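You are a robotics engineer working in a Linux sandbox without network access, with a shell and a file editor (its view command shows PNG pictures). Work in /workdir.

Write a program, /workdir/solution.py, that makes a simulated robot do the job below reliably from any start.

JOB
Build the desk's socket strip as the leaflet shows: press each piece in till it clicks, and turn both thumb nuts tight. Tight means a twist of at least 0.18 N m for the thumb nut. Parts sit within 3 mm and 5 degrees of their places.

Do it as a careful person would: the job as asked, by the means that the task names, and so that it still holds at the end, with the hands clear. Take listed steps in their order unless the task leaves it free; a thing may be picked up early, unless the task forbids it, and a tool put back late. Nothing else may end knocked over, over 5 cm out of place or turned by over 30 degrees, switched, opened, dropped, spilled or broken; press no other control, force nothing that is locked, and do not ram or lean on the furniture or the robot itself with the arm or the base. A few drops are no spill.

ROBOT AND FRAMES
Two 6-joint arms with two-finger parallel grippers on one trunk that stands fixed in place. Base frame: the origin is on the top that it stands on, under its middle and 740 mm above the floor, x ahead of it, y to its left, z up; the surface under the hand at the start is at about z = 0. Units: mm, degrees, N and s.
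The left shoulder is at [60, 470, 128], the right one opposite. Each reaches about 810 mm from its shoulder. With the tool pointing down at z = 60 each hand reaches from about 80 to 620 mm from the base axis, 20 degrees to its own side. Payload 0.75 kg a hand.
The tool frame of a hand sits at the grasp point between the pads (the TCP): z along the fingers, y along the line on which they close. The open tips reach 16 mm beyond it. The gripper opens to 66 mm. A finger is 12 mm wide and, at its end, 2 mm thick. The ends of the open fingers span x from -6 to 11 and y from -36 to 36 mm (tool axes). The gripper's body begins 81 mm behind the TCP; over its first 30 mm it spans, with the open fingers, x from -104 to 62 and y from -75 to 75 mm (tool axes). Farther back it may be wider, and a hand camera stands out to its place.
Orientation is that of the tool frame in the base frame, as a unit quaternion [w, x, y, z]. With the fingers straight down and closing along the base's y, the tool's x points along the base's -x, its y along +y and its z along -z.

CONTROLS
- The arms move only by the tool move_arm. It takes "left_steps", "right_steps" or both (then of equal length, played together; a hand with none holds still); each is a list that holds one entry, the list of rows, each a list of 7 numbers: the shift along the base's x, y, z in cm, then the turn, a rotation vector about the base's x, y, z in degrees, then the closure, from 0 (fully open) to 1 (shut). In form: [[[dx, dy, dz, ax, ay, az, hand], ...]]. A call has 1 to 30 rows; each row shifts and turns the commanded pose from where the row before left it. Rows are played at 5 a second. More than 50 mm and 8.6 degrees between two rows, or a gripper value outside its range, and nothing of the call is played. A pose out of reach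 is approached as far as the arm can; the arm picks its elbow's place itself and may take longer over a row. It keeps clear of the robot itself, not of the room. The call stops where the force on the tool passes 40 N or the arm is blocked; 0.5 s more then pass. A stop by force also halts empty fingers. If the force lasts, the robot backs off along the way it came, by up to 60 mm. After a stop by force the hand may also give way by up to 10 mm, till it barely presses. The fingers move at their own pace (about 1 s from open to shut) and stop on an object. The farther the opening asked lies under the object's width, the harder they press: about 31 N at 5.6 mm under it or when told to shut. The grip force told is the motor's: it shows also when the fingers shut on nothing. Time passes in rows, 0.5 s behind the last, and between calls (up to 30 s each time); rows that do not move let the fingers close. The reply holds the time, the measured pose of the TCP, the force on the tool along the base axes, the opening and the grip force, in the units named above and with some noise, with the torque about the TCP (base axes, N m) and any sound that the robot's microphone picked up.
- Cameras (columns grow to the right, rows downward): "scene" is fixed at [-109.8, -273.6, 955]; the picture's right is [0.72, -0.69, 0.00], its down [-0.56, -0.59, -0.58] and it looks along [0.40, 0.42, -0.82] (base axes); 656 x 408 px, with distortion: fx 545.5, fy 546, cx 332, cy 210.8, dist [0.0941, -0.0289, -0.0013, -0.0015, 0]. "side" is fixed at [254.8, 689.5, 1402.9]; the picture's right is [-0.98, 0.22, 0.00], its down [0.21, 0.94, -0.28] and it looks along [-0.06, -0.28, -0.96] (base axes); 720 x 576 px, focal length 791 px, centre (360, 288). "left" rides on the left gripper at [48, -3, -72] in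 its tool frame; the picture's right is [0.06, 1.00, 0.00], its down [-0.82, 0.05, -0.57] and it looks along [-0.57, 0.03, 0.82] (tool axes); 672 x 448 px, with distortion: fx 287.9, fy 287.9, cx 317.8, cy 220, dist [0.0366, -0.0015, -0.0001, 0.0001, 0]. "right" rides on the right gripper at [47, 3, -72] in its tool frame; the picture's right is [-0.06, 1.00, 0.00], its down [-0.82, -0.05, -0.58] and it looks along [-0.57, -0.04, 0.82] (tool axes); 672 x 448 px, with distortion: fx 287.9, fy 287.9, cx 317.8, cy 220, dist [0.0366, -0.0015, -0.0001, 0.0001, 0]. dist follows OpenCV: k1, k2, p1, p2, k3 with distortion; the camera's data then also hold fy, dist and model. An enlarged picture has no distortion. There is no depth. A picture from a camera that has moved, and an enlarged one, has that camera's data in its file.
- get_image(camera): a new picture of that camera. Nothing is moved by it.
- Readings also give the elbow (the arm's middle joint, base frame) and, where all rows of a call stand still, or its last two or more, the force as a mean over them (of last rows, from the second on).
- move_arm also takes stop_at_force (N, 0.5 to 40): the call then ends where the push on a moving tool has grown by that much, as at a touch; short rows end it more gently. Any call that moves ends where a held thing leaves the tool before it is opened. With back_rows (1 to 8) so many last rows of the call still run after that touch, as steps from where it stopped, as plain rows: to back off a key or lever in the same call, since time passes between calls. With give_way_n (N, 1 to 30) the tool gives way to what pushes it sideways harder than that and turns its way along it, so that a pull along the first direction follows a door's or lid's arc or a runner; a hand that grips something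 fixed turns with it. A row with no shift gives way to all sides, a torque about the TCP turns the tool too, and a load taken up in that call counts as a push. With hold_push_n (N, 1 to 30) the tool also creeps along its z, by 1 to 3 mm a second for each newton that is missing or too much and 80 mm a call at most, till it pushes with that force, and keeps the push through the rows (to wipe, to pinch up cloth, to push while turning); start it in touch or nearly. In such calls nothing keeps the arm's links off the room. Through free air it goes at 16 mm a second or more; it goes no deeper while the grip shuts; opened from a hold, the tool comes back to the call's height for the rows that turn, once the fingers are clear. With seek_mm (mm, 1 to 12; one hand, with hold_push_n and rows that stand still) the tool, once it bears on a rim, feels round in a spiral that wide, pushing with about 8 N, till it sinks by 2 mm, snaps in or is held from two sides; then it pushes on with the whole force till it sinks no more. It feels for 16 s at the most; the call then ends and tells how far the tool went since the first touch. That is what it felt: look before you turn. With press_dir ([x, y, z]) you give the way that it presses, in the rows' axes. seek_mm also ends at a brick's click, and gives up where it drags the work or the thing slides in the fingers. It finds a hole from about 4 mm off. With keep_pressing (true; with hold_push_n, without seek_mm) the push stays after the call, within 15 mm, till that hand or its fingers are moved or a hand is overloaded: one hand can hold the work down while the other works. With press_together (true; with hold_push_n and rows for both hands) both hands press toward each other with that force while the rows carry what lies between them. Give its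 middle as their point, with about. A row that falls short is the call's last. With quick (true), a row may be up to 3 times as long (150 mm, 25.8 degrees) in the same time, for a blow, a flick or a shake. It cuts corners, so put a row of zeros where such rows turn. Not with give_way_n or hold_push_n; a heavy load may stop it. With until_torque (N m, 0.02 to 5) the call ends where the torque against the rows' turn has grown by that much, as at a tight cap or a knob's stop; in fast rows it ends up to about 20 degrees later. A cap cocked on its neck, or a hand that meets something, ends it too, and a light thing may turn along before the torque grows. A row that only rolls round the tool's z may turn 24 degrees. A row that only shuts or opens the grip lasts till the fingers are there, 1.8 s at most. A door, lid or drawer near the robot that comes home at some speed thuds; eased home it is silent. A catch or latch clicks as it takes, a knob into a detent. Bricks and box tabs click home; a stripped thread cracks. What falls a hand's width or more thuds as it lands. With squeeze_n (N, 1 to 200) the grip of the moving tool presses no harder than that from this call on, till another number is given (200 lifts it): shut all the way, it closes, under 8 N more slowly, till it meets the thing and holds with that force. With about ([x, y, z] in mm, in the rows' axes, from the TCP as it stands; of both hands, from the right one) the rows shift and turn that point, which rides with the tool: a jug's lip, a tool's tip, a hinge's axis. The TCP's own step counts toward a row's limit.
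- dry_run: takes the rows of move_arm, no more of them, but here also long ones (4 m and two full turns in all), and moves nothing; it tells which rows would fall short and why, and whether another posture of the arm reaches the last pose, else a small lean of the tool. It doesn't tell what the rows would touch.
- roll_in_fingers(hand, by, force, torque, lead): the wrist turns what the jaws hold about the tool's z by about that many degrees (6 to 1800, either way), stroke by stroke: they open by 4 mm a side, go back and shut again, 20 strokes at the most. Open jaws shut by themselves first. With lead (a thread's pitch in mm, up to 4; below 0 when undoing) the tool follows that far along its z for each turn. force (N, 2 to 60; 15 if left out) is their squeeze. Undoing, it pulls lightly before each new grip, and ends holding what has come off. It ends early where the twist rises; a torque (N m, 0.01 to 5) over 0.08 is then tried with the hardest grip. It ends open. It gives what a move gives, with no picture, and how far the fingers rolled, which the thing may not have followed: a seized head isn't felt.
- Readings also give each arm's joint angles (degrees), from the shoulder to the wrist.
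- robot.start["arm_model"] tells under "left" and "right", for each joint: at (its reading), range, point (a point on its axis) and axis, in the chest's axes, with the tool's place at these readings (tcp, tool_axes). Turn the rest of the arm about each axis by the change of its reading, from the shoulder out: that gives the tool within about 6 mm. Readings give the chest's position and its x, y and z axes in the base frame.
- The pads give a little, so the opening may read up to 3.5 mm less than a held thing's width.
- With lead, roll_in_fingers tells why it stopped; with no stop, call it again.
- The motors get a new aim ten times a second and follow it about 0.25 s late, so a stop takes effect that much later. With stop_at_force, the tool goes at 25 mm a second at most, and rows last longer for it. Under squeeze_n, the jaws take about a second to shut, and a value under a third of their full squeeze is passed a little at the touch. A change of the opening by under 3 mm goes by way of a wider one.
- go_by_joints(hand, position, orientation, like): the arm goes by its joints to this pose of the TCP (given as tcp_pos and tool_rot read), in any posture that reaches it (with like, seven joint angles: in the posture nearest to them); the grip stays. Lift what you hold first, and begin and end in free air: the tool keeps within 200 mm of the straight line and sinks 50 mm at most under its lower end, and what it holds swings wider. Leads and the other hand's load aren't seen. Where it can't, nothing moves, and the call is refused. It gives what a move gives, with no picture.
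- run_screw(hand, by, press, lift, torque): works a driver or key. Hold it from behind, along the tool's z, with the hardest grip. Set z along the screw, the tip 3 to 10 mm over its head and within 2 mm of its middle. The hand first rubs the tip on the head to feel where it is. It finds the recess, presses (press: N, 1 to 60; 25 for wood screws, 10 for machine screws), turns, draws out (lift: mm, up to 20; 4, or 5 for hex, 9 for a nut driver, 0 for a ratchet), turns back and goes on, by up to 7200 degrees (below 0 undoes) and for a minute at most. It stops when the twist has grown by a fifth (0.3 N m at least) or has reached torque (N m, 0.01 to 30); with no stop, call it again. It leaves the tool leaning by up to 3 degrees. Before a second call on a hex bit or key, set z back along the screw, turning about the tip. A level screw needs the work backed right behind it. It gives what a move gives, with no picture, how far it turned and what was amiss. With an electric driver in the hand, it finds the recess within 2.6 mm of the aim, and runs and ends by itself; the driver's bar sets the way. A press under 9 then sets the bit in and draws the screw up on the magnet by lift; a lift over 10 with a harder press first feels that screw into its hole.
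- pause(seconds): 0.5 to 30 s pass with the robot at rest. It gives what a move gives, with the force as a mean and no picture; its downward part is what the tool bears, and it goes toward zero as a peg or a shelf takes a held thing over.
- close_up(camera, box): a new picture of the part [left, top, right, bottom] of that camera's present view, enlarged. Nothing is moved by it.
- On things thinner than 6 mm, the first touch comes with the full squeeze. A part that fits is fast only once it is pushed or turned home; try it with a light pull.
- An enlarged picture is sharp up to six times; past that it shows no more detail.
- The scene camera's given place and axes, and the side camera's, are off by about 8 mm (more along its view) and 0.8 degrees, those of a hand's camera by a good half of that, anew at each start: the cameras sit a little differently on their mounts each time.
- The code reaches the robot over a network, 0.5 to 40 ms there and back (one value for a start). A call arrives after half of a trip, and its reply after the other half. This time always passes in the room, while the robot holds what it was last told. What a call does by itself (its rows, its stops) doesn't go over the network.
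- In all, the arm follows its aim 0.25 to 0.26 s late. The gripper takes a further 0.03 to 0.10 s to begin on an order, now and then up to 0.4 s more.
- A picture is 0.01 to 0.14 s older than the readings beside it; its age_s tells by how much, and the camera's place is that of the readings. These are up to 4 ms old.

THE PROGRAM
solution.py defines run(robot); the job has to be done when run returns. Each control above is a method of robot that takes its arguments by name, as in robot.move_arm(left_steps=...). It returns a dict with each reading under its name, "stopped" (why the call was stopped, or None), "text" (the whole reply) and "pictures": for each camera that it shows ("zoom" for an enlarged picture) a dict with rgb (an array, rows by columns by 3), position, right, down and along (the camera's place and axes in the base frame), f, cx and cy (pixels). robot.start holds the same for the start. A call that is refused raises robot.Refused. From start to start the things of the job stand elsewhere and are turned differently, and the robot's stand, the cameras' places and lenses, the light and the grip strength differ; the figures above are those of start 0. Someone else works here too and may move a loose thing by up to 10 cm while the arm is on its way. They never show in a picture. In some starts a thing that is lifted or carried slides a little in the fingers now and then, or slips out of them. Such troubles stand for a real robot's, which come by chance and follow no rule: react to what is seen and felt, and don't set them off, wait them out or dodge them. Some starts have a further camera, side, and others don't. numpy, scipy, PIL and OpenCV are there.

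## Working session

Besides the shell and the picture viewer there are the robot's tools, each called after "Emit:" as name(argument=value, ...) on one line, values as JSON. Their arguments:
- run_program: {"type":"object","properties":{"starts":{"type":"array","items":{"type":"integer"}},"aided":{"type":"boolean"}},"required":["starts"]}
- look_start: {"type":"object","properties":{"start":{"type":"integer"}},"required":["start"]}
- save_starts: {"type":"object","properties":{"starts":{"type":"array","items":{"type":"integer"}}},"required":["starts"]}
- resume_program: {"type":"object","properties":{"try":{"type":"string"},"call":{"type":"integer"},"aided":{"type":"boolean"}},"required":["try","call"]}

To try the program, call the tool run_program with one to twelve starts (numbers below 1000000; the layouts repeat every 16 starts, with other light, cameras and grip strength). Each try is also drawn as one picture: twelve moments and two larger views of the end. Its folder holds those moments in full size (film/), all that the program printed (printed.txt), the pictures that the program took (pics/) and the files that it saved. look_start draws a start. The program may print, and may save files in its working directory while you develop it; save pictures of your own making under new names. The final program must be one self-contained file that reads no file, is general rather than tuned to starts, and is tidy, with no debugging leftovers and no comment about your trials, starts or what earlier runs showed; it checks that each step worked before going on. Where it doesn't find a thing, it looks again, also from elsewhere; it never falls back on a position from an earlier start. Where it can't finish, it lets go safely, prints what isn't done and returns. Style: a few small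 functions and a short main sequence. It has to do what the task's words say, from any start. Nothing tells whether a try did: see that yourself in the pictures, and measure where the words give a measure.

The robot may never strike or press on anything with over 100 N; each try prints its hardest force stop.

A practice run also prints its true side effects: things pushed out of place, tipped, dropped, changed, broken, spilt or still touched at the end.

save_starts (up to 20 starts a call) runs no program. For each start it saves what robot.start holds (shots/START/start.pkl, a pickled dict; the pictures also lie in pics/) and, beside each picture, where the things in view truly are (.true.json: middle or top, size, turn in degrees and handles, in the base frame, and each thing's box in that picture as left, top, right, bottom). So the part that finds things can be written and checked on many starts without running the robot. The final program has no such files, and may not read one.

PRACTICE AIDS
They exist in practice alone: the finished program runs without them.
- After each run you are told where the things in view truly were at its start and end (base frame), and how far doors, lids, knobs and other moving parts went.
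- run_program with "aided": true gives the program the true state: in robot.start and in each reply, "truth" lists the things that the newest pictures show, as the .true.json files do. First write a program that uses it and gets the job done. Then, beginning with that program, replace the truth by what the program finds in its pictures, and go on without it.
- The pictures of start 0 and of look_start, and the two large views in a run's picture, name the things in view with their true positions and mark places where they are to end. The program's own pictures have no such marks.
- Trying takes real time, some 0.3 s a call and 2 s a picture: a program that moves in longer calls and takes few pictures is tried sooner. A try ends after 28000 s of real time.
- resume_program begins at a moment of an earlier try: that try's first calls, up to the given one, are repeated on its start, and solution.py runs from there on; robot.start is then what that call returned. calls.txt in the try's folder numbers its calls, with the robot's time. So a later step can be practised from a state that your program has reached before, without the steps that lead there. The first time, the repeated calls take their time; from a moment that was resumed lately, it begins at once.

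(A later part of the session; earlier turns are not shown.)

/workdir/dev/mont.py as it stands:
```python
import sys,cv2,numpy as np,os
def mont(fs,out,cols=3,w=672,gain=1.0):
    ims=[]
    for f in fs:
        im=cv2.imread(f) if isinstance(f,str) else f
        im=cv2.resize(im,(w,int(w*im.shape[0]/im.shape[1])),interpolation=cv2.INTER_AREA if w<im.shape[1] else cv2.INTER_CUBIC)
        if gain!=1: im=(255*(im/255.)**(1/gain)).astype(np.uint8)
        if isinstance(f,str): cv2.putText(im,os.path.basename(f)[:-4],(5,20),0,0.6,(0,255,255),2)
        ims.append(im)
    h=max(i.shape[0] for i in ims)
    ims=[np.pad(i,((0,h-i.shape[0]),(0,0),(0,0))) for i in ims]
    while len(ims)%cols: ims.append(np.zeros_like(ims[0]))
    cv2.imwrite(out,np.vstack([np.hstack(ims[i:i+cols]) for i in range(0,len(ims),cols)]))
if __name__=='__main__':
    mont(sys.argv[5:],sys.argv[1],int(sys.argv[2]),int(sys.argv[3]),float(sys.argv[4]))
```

View /workdir/v/a.png

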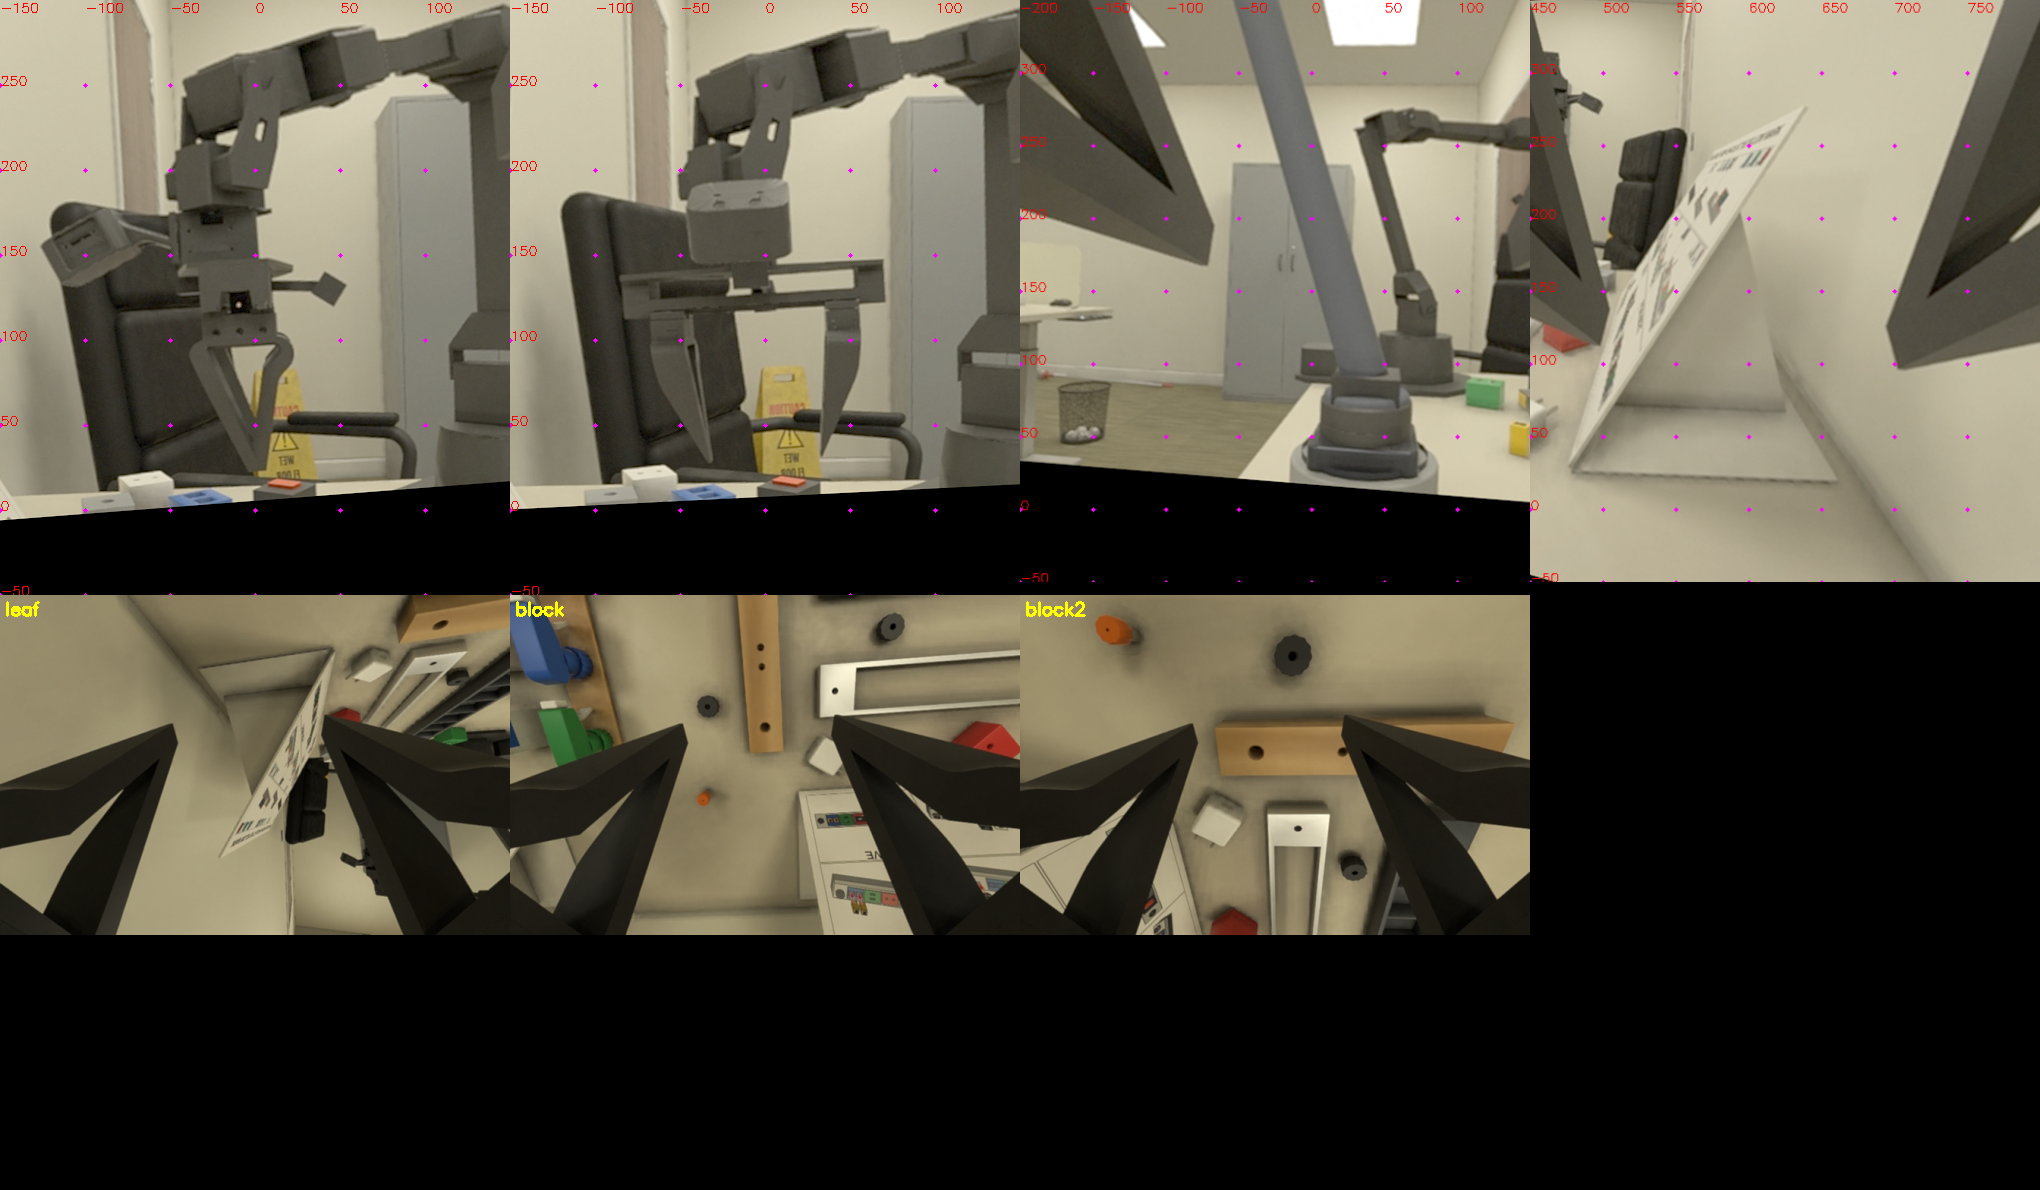

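```bash
cd /workdir && ls -la . dev runs shots | head -100 && cat dev/vis0.py dev/kin0.py
```

```text
.:
total 36
drwxr-xr-x  8 agent agent 4096 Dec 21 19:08 .
drwxr-xr-x 22 root  root  4096 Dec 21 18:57 ..
drwxr-xr-x  3 agent agent 4096 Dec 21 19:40 dev
drwxr-xr-x  2 agent agent 4096 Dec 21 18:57 pics
drwxr-xr-x 15 agent agent 4096 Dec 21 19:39 runs
drwxr-xr-x 16 agent agent 4096 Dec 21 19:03 shots
-rw-r--r--  1 agent agent 1517 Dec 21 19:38 solution.py
drwxr-xr-x  3 agent agent 4096 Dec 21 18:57 start0
drwxr-xr-x  2 agent agent 4096 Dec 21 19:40 v

dev:
total 172
drwxr-xr-x 3 agent agent   4096 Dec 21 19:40 .
drwxr-xr-x 8 agent agent   4096 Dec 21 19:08 ..
drwxr-xr-x 2 agent agent   4096 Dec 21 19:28 __pycache__
-rw-r--r-- 1 agent agent 105109 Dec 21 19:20 cal.pkl
-rw-r--r-- 1 agent agent   1040 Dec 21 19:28 kin0.py
-rw-r--r-- 1 agent agent    828 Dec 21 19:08 mont.py
-rw-r--r-- 1 agent agent    675 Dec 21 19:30 plot.py
-rw-r--r-- 1 agent agent    739 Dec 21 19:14 t1.py
-rw-r--r-- 1 agent agent   1398 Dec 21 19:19 t2.py
-rw-r--r-- 1 agent agent   1740 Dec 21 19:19 t3.py
-rw-r--r-- 1 agent agent   2497 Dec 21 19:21 t4.py
-rw-r--r-- 1 agent agent   2734 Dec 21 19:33 t5.py
-rw-r--r-- 1 agent agent   2919 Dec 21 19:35 t6.py
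-rw-r--r-- 1 agent agent   1149 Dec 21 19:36 t7.py
-rw-r--r-- 1 agent agent    825 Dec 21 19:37 t8.py
-rw-r--r-- 1 agent agent   1207 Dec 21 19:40 t9.py
-rw-r--r-- 1 agent agent   5574 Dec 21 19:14 vis0.py

runs:
total 60
drwxr-xr-x 15 agent agent 4096 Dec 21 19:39 .
drwxr-xr-x  8 agent agent 4096 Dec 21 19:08 ..
drwxr-xr-x  4 agent agent 4096 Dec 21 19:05 002_start4
drwxr-xr-x  4 agent agent 4096 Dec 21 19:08 003_start4
drwxr-xr-x  4 agent agent 4096 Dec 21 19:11 004_start13
drwxr-xr-x  4 agent agent 4096 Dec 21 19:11 004_start3
drwxr-xr-x  4 agent agent 4096 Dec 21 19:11 004_start4
drwxr-xr-x  4 agent agent 4096 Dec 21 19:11 004_start7
drwxr-xr-x  4 agent agent 4096 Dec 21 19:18 005_start4
drwxr-xr-x  4 agent agent 4096 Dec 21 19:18 005_start6
drwxr-xr-x  4 agent agent 4096 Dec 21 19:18 005_start9
drwxr-xr-x  4 agent agent 4096 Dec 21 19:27 006_start4
drwxr-xr-x  4 agent agent 4096 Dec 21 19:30 007_start22
drwxr-xr-x  4 agent agent 4096 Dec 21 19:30 007_start4
drwxr-xr-x  4 agent agent 4096 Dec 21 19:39 008_start4

shots:
total 64
drwxr-xr-x 16 agent agent 4096 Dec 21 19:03 .
drwxr-xr-x  8 agent agent 4096 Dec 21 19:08 ..
drwxr-xr-x  3 agent agent 4096 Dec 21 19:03 0
drwxr-xr-x  3 agent agent 4096 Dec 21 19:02 10
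drwxr-xr-x  3 agent agent 4096 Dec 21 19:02 11
drwxr-xr-x  3 agent agent 4096 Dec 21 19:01 12
drwxr-xr-x  3 agent agent 4096 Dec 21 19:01 13
drwxr-xr-x  3 agent agent 4096 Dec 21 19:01 14
drwxr-xr-x  3 agent agent 4096 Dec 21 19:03 2
drwxr-xr-x  3 agent agent 4096 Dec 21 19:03 3
drwxr-xr-x  3 agent agent 4096 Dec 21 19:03 4
drwxr-xr-x  3 agent agent 4096 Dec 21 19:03 5
drwxr-xr-x  3 agent agent 4096 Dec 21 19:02 6
drwxr-xr-x  3 agent agent 4096 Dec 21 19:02 7
drwxr-xr-x  3 agent agent 4096 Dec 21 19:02 8
drwxr-xr-x  3 agent agent 4096 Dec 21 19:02 9
import numpy as np, cv2
from scipy.spatial.transform import Rotation
def pose(R=np.eye(3), p=(0,0,0)):
    T=np.eye(4); T[:3,:3]=R; T[:3,3]=p; return T
def shift(x=0,y=0,z=0): return pose(p=(x,y,z))
def turn(axis,deg): return pose(Rotation.from_euler(axis,deg,degrees=True).as_matrix())
def inv(T): return pose(T[:3,:3].T,-T[:3,:3].T@T[:3,3])
def apply(T,P): return np.asarray(P,float)@T[:3,:3].T+T[:3,3]
def twist(v): return pose(cv2.Rodrigues(np.radians(np.asarray(v[3:],float)))[0],v[:3])
def untwist(T): return np.r_[T[:3,3],Rotation.from_matrix(T[:3,:3]).as_rotvec(degrees=True)]
def unit(v): return v/(np.linalg.norm(v,axis=-1,keepdims=True)+1e-12)
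def rect(w,d,x=0,y=0): return np.array([[-w,-d],[w,-d],[w,d],[-w,d]])/2+[x,y]
def ring(dia,x=0,y=0,n=20):
    a=np.arange(n)*2*np.pi/n
    return np.c_[np.cos(a),np.sin(a)]*dia/2+[x,y]
def line(a,b,n1,n2,step,smooth=0,radius=0):
    a,b=np.array(a,float),np.array(b,float); L=np.linalg.norm(b-a)
    k=max(1,int(round(L/step))); s=(np.arange(k)+.5)/k
    return np.c_[a+s[:,None]*(b-a),np.tile(np.r_[(b-a)/L,n1,n2,smooth,radius],(k,1))]
def outline(poly,z,step=3):
    up=[0,0,1]
    return np.vstack([line([*a,z],[*b,z],up,up,step) for a,b in zip(poly,np.roll(poly,-1,0))])
class Shape:
    def __init__(s,step=3): s.edges=np.zeros((0,14)); s.solids=[]; s.step=step
    def prism(s,poly,z0,z1,radius=0,bottom=True,top=True):
        nxt=np.roll(poly,-1,0); d=unit(nxt-poly); N=np.c_[d[:,1],-d[:,0],0*d[:,0]]
        sm=radius>0; E=[]
        for i,(a,b) in enumerate(zip(poly,nxt)):
            if top: E.append(line([*a,z1],[*b,z1],N[i],[0,0,1],s.step,sm,radius))
            if bottom: E.append(line([*a,z0],[*b,z0],N[i],[0,0,-1],s.step,sm,radius))
            E.append(line([*a,z0],[*a,z1],N[i],N[i-1],s.step,sm or len(poly)>4,radius))
        s.edges=np.vstack([s.edges]+E)
        pl=np.vstack([np.c_[N,(N[:,:2]*poly).sum(1)],[0,0,1,z1],[0,0,-1,-z0]]); pl[:,3]+=radius*.6
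        s.solids.append(pl); return s
    def mark(s,poly,z): s.edges=np.vstack([s.edges,outline(poly,z,s.step)]); return s
def hidden(P,eye,solids,margin=-0.15):
    out=np.zeros(len(P),bool); D=eye-P
    for pl in solids:
        den=D@pl[:,:3].T; num=pl[:,3]+margin-P@pl[:,:3].T
        t=num/np.where(abs(den)<1e-9,1e-9,den)
        lo=np.where(den<0,t,0).max(1).clip(0); hi=np.where(den>=0,t,1).min(1)
        out|=lo<hi
    return out
class View:
    def __init__(s,p):
        rgb=p['rgb']; s.f,s.c=p['f'],np.array([p['cx'],p['cy']])-0.5
        if 'dist' in p:
            K=np.array([[p['f'],0,s.c[0]],[0,p['fy'],s.c[1]],[0,0,1]]); K2=K.copy(); K2[1,1]=p['f']
            rgb=cv2.undistort(rgb,K,np.array(p['dist']),None,K2)
        s.rgb=rgb; s.size=np.array(rgb.shape[1::-1])
        R=np.c_[p['right'],p['down'],p['along']]; u,_,vt=np.linalg.svd(R)
        s.T=pose(u@vt,p['position'])
        L=np.log(cv2.GaussianBlur(rgb.astype(np.float32),(0,0),0.7)+20)
        s.feat=cv2.transform(L,np.float32([[.33,.34,.33],[1.2,-1.2,0],[.6,.6,-1.2]]))
        s.mask=np.ones(rgb.shape[:2],bool)
    def project(s,Pc): return Pc[:,:2]/np.maximum(Pc[:,2:],1e-3)*s.f+s.c
def visible(view,shape,T):
    E=shape.edges; eye=inv(T)[:3,3]; ray=eye-E[:,:3]
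    f1=(ray*E[:,6:9]).sum(1)>0; f2=(ray*E[:,9:12]).sum(1)>0
    E=E[np.where(E[:,12]>0,f1!=f2,f1|f2)]
    out=unit(np.cross(E[:,3:6],eye-E[:,:3])); out*=np.sign((out*(E[:,6:9]+E[:,9:12])).sum(1)+1e-9)[:,None]
    P=E[:,:3]+out*E[:,13:]
    Pc=apply(T,P); uv=view.project(Pc)
    ok=(Pc[:,2]>10)&(uv>3).all(1)&(uv<view.size-4).all(1)
    ok[ok]=view.mask[uv[ok,1].astype(int),uv[ok,0].astype(int)]
    ok[ok]=~hidden(P[ok],eye,shape.solids)
    return P[ok],E[ok,3:6],np.nonzero(ok)[0]
def profiles(view,P,D,T,reach):
    uv=view.project(apply(T,P)); t=unit(view.project(apply(T,P+D*.1))-uv); n=np.c_[-t[:,1],t[:,0]]
    s=np.arange(-reach-1,reach+2); acc=0
    for k in (-1.5,0,1.5):
        G=(uv[:,None]+k*t[:,None]+s[None,:,None]*n[:,None]).astype(np.float32)
        acc=acc+cv2.remap(view.feat,G[...,0],G[...,1],cv2.INTER_LINEAR,borderMode=cv2.BORDER_REPLICATE)
    g=np.linalg.norm(acc[:,2:]-acc[:,:-2],axis=2)/6
    return uv,n,g
def match(view,P,D,T,reach):
    uv,n,g=profiles(view,P,D,T,reach+1)
    a,b,c=g[:,:-2],g[:,1:-1],g[:,2:]; s=np.arange(-reach,reach+1)
    off=s+np.clip(.5*(a-c)/np.minimum(a-2*b+c,-1e-9),-.5,.5)
    st=np.where((b>=a)&(b>c),b**2/(b**2+.03**2),0)
    return uv,n,off,st
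def jac(view,P,T,n):
    Pc=apply(T,P); z=Pc[:,2:]
    gc=np.c_[n,-(n*Pc[:,:2]/z).sum(1)]*view.f/z; go=gc@T[:3,:3]
    return np.c_[go,np.radians(np.cross(P,go))]
def fit(view,shape,T,sig=(20,20,20,5,5,5),sched=(12,8,5,3,2,1.2,1.2),T0=None):
    T0=T if T0 is None else T0; W0=np.diag(1/np.array(sig,float)**2)
    for sg in sched:
        P,D,_=visible(view,shape,T)
        if len(P)<5: return T,0,None
        uv,n,off,st=match(view,P,D,T,int(2.5*sg)+1); J=jac(view,P,T,n); x=np.zeros(6); e=untwist(inv(T0)@T)
        for _ in range(4):
            w=st*np.exp(-.5*((off-(J@x)[:,None])/sg)**2); tot=w.sum(1)
            r=(w*off).sum(1)/(tot+1e-9); k=tot/(tot+.15)/max(sg,1)**2
            H=J.T@(J*k[:,None])+W0; x=np.linalg.solve(H,J.T@(k*r)-W0@e)
        T=T@twist(x)
    return T,w.max(1).mean(),H
def draw(view,items,gain=1.4,scale=1):
    im=(255*(view.rgb[:,:,::-1]/255.)**(1/gain)).astype(np.uint8); im=cv2.resize(im,None,fx=scale,fy=scale,interpolation=cv2.INTER_CUBIC)
    for sh,T in items:
        P,D,_=visible(view,sh,T)
        for u in (view.project(apply(T,P))+.5)*scale-.5: cv2.circle(im,tuple((u*16).astype(int)),12,(255,0,255),-1,cv2.LINE_AA,4)
    return im
import sys; sys.path.insert(0,'/workdir/dev')
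from vis0 import *
JN=[0,1,3,4,5,6]
def toolT(r,h):
    q=r[h+'_tool_rot']; return pose(Rotation.from_quat([*q[1:],q[0]]).as_matrix(),r[h+'_tcp_pos'])
class Kin:
    def __init__(s,m):
        s.ax=unit(np.array(m['axis'])[JN]); s.pt=np.array(m['point'])[JN]+[0,0,128]; s.at=np.array(m['at'])[JN]
        u,_,vt=np.linalg.svd(np.array(m['tool_axes']).T); s.T0=pose(u@vt,np.array(m['tcp'])+[0,0,128])
    def fk(s,q):
        T=np.eye(4); ax=[]; pt=[]
        for a,p,d in zip(s.ax,s.pt,q-s.at):
            ax.append(T[:3,:3]@a); pt.append(apply(T,p)); R=cv2.Rodrigues(a*np.radians(d))[0]; T=T@pose(R,p-R@p)
        T=T@s.T0; ax=np.array(ax); pt=np.array(pt)
        return T,np.r_[np.radians(np.cross(ax,T[:3,3]-pt)).T,ax.T]
    def ik(s,G,q):
        q=np.array(q,float)
        for _ in range(30):
            T,J=s.fk(q); e=np.r_[G[:3,3]-T[:3,3],untwist(G@inv(T))[3:]]
            if abs(e).max()<1e-3: break
            d=np.linalg.solve(J,e); q+=d/max(1,abs(d).max()/20)
        return q
```

```bash
cd /workdir && cat dev/t5.py dev/t6.py dev/t3.py && cat solution.py
```

```text
import sys; sys.path.insert(0,'/workdir/dev')
from kin0 import *; import pickle
from scipy.optimize import least_squares
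from mont import mont
np.set_printoptions(suppress=True,linewidth=200,precision=2)
L=pickle.load(open('/workdir/runs/006_start4/log.pkl','rb'))
NS=[10,24,2,16]
def finger_edges(p,gap):
    xb,zb,sm,sy,th,ox,oy=p; E=[]
    for s in (-1,1):
        y=s*gap/2
        A=np.array([9.3,y,16]); B=np.array([xb,y,zb]); C=np.array([9.3,y+s*th,16])
        E+=[(A,B),(B,B+[-sm*55,s*sy*55,-55]),(A,C),(C,C+[ox*35,s*oy*35,-35])]
    return E
FR=np.concatenate([np.c_[np.full(k,i),(np.arange(k)+.5)/k] for i,k in enumerate(NS*2)])
def pts(p,g):
    E=np.array(finger_edges(p,g)); i=FR[:,0].astype(int); return E[i,0]+FR[:,1:]*(E[i,1]-E[i,0]),unit(E[i,1]-E[i,0])
def shape(p,gap):
    sh=Shape(); P,D=pts(p,gap); sh.edges=np.c_[P,D,np.tile([1,0,-1,1,0,-1,0,0],(len(P),1))]; return sh
for h,c0 in (('left',[4.6,-2.4,4.2,0,-.47,-.35]),('right',[-.2,.4,-3,.36,0,0])):
    V=[(View(z),r[h+'_finger_gap'],inv(toolT(r,h))) for n,hh,r,z in L if hh==h and n[:3]!='ext']
    V=[(v,66 if g>65 else g,Ti@v.T) for v,g,Ti in V]; M=V[0][2]
    p=np.array([-1,16,.3,.05,1.5,.3,.4]); c=np.array(c0,float)
    for sg in (12,12,8,8,5,4,3,2,2,1.2,1.2,1.2):
        obs=[]
        for v,g,_ in V:
            P,D=pts(p,g); T=inv(M@twist(c)); uv=v.project(apply(T,P)); ok=(uv>5).all(1)&(uv<v.size-5).all(1)
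            uv,n,off,st=match(v,P,D,T,int(2.5*sg)+1); w=st*np.exp(-.5*(off/sg)**2); r=(w*off).sum(1)/(w.sum(1)+1e-9)
            obs.append((v,g,uv+n*r[:,None],n,ok*w.sum(1).clip(0,1)))
        def f(x):
            o=[((v.project(apply(inv(M@twist(x[7:])),pts(x[:7],g)[0]))-uv)*n).sum(1)*w/sg for v,g,uv,n,w in obs]
            return np.r_[np.concatenate(o),(x[10:]-c0[3:])/.1,(x[:7]-p)/1,(x[1]-16)/.3]
        s=least_squares(f,np.r_[p,c],loss='soft_l1'); p,c=s.x[:7],s.x[7:]
    print(h,p.round(3).tolist(),c,np.median(abs(s.fun)), 'cam in tool',(M@twist(c))[:3,3], (M@twist(c0))[:3,3])
    if h=='left': ims=[draw(v,[(shape(p,g),inv(M@twist(c)))],1.8) for v,g,_ in V[:3]]
mont(ims,'/workdir/v/a.png',3,660)
sh=shape(p,66); O=[]
for st in [0,2,3,4,5,6,7,8,9,10,11,12,13,14]:
    S=pickle.load(open(f'/workdir/shots/{st}/start.pkl','rb'))
    for h in ('left','right'):
        v=View(S['pictures'][h]); T0=inv(v.T)@toolT(S,h)
        T,sc,H=max((fit(v,sh,T0@shift(*np.random.default_rng(k).normal(size=3)*4),sig=(8,8,8,.4,.4,.4),sched=(10,6,4,3,2,1.2,1.2),T0=T0) for k in range(12)),key=lambda f:f[1])
        O.append(np.r_[sc,inv(T)[:3,3]-inv(T0)[:3,3],untwist(inv(T0)@T)[3:]])
        if st in (4,6,9): print(st,h,O[-1],untwist(T0@inv(T)), inv(T0)[:3,3])
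O=np.array(O); print(O[:,0]); print(O[O[:,0]>.7].mean(0),O[O[:,0]>.7].std(0))
import sys; sys.path.insert(0,'/workdir/dev')
from kin0 import *; import pickle,json,glob
from mont import mont
np.set_printoptions(suppress=True,linewidth=200,precision=2)
def face(v,T,k=8,r=25):
    xs=np.arange(-r,r,1/k)+.5/k; X,Y=np.meshgrid(xs,xs)
    uv=v.project(apply(T,np.c_[X.ravel(),-Y.ravel(),X.ravel()*0])).reshape(*X.shape,2).astype(np.float32)
    im=cv2.remap(v.rgb,uv[...,0],uv[...,1],cv2.INTER_CUBIC); im=(255*(im[:,:,::-1]/255.)**(1/1.5)).astype(np.uint8)
    for x in range(-r,r+1,5):
        for y in range(-r,r+1,5): cv2.circle(im,(int((x+r)*k),int((y+r)*k)),2 if x==0 or y==0 else 1,(255,0,255),-1)
    return im
def truth(st):
    T={}
    for f in glob.glob(f'/workdir/shots/{st}/pics/*.true.json'):
        for t in json.load(open(f))['things']: T[(t['name'],tuple(t['centre']))]=t
    return list(T.values())
if __name__=='__main__':
  ims=[]
  for st,name in [(4,'black_switch_module'),(4,'grey_fuse_module'),(3,'white_socket_module'),(3,'red_socket_module'),(7,'green_charging_module'),(4,'blue_network_module'),(3,'yellow_network_insert'),(4,'thumb_nut'),(4,'orange_fuse_carrier'),(7,'white_charger'),(13,'black_charger')]:
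    L=dict(pickle.load(open(f'/workdir/runs/004_start{st}/log.pkl','rb'))); v=View(L[name]['pictures']['zoom'])
    c=[t for t in truth(st) if t['name']==name.replace('_',' ')]
    t=min(c,key=lambda t:np.linalg.norm(apply(v.T,[0,0,125])-t['centre'])); Tw=shift(*t['centre'][:2])@turn('z',t['yaw'])
    if 'module' in name: sh=Shape(1.5).prism(rect(44,44),5,34,bottom=False).prism(rect(45,45),0,5,top=False); top=shift(0,0,34)
    elif 'insert' in name: sh=Shape(1).prism(rect(15,17),0,30); top=shift(0,0,30)
    elif 'nut' in name: sh=Shape(1).prism(ring(25.4),0,16); top=shift(0,0,16)
    elif 'fuse' in name: sh=Shape(1).prism(ring(15.6),14,30).prism(ring(10),0,14,top=False); top=shift(0,0,30)
    else:
        H=t['size'][2]; print(t); sh=Shape(1.5).prism(rect(32,19),21.5,H-2.5,radius=2.5)
        for x in (-9.5,9.5): sh.prism(ring(.2,x,n=4),2,19,radius=1.9)
        Tw=Tw@shift(0,0,12)@turn('x',90)@shift(0,0,-H/2); top=shift(0,0,H/2)@turn('x',-90)
    T0=inv(v.T)@Tw; rng=np.random.default_rng(0)
    T,sc,_=max((fit(v,sh,inv(v.T)@shift(*rng.normal(size=3)*7)@Tw@turn('x' if 'charger' in name else 'z',0)@(shift(0,0,H/2)@turn('y',90*(k%4))@shift(0,0,-H/2) if 'charger' in name else np.eye(4)),sig=(20,20,20,3,3,3),sched=(25,15,10,6,4,3,2,1.2,1.2)) for k in range(24)),key=lambda f:f[1])
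    print(name,round(sc,2),untwist(inv(T0)@T))
    ims.append(face(v,T@top,8,30) if 'charger' in name else face(v,T@top))
    if 'module' not in name or 'blue' in name:
        uv=v.project(apply(T,[[0,0,20]]))[0].astype(int); im=draw(v,[(sh,T)]); im=np.pad(im,((200,200),(200,200),(0,0))); r=150 if 'r' in name[-1] and 'carr' not in name or 'blue' in name else 100; ims.append(im[uv[1]+200-r:uv[1]+200+r,uv[0]+200-r:uv[0]+200+r])
  mont(ims,'/workdir/v/a.png',5,400)
import sys; sys.path.insert(0,'/workdir/dev')
from vis0 import *; from mont import mont; import pickle,time
np.set_printoptions(suppress=True,linewidth=200,precision=2)
def trough(h=20,pitch=49,pw=47,pd=47,sx=168,L=370,W=58):
    s=Shape(4).prism(rect(L,W),0,h)
    for i in range(6): s.mark(rect(pw,pd,(i-2.5)*pitch),h)
    for x in (-sx,sx): s.prism(ring(5,x,n=12),h,52,bottom=False)
    return s
def toolT(r,h):
    q=r[h+'_tool_rot']; return pose(Rotation.from_quat([*q[1:],q[0]]).as_matrix(),r[h+'_tcp_pos'])
if __name__=='__main__':
  sh=trough(); out={}
  for st in (4,6,9):
    D=pickle.load(open(f'/workdir/runs/005_start{st}/log.pkl','rb')); t=D['truth'][0]
    Tw=shift(*t['centre'][:2])@turn('z',t['yaw']); res=[]; ims=[]
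    for hand in ('left','right'):
      L=[l for l in D['log'] if l[0]==hand]
      mx=np.max([l[2]['rgb'].max(2) for l in L],0); m=cv2.erode((cv2.medianBlur(mx,5)>85).astype(np.uint8),np.ones((9,9)))>0
      prev=np.eye(4)
      for h,r,p,_,_ in L:
        v=View(p); v.mask=m; T0=inv(v.T)@Tw; Tt=toolT(r,h)
        c=[]
        for k in range(14):
            e=np.random.default_rng(k).normal(size=6)*[4,4,4,2,2,2]*(k>0)
            Tc=Tt@prev@twist(e)@inv(Tt)@v.T
            c.append(fit(v,sh,inv(Tc)@Tw,sig=(30,30,30,8,8,8),sched=(12,8,5,3,2,1.2,1.2),T0=T0))
        T,sc,H=max(c,key=lambda f:f[1])
        Ttrue=Tw@inv(T)@inv(v.T)@Tt
        if sc>.7: prev=inv(Tt)@Ttrue
        res.append(dict(h=h,q=np.array(r[h+'_joint angles']),Tt=Tt,Tcam=v.T,Tobj=T,H=H,sc=sc,Tw=Tw))
        if st==4: print(h,round(sc,2),res[-1]['q'].round(0),'dp',(Ttrue[:3,3]-Tt[:3,3]).round(1),'rot tool',untwist(inv(Tt)@Ttrue)[3:].round(1))
    out[st]=(res,D['model'])
  pickle.dump(out,open('/workdir/dev/cal.pkl','wb'))
import sys,pickle; sys.path.insert(0,'/workdir/dev')
from kin0 import *
DOWN=pose(np.diag([-1.,1,-1]))
def run(robot):
    r=robot.start; cmd={h:toolT(r,h) for h in ('left','right')}; log=[]
    def go(h,G,g=0):
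        d=G[:3,3]-cmd[h][:3,3]; w=untwist(G@inv(cmd[h]))[3:]
        n=int(max(1,np.ceil(np.linalg.norm(d)/40),np.ceil(np.linalg.norm(w)/8.4)))
        r=robot.move_arm(**{h+'_steps':[[list(d/10/n)+list(w/n)+[g]]*n+[[0]*6+[g]]*2]}); cmd[h]=G; return r
    def pic(name,h,r,box=[0,0,672,448]):
        z=robot.close_up(camera=h,box=box)['pictures']['zoom']; log.append((name,h,{a:b for a,b in r.items() if a!='text'},z)); cv2.imwrite(name+'.png',z['rgb'][:,:,::-1])
    go('right',shift(300,-300,300)@DOWN); go('left',shift(300,300,300)@DOWN)
    go('right',shift(300,-150,260)@turn('z',90)@turn('y',-80)@DOWN)
    for a in (0,-90):
        r=go('left',shift(300,200,130)@turn('z',a)@DOWN); pic(f'ext{a}','right',r,[130,0,530,266])
    go('left',shift(300,560,250)@DOWN)
    go('right',shift(300,-250,260)@DOWN)
    r=go('right',shift(30,-230,170)@turn('z',90)@turn('y',-65)@DOWN); pic('pole','right',r)
    go('right',shift(300,-250,260)@DOWN)
    r=go('right',shift(560,-230,200)@turn('z',80)@turn('y',-45)@DOWN); pic('leaf','right',r)
    go('right',shift(300,-250,260)@DOWN)
    r=go('right',shift(380,-90,200)@turn('z',0)@turn('y',25)@DOWN); pic('block','right',r)
    r=go('right',shift(380,-110,120)@turn('z',90)@turn('y',10)@DOWN); pic('block2','right',r)
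    pickle.dump(log,open('log.pkl','wb'))
```

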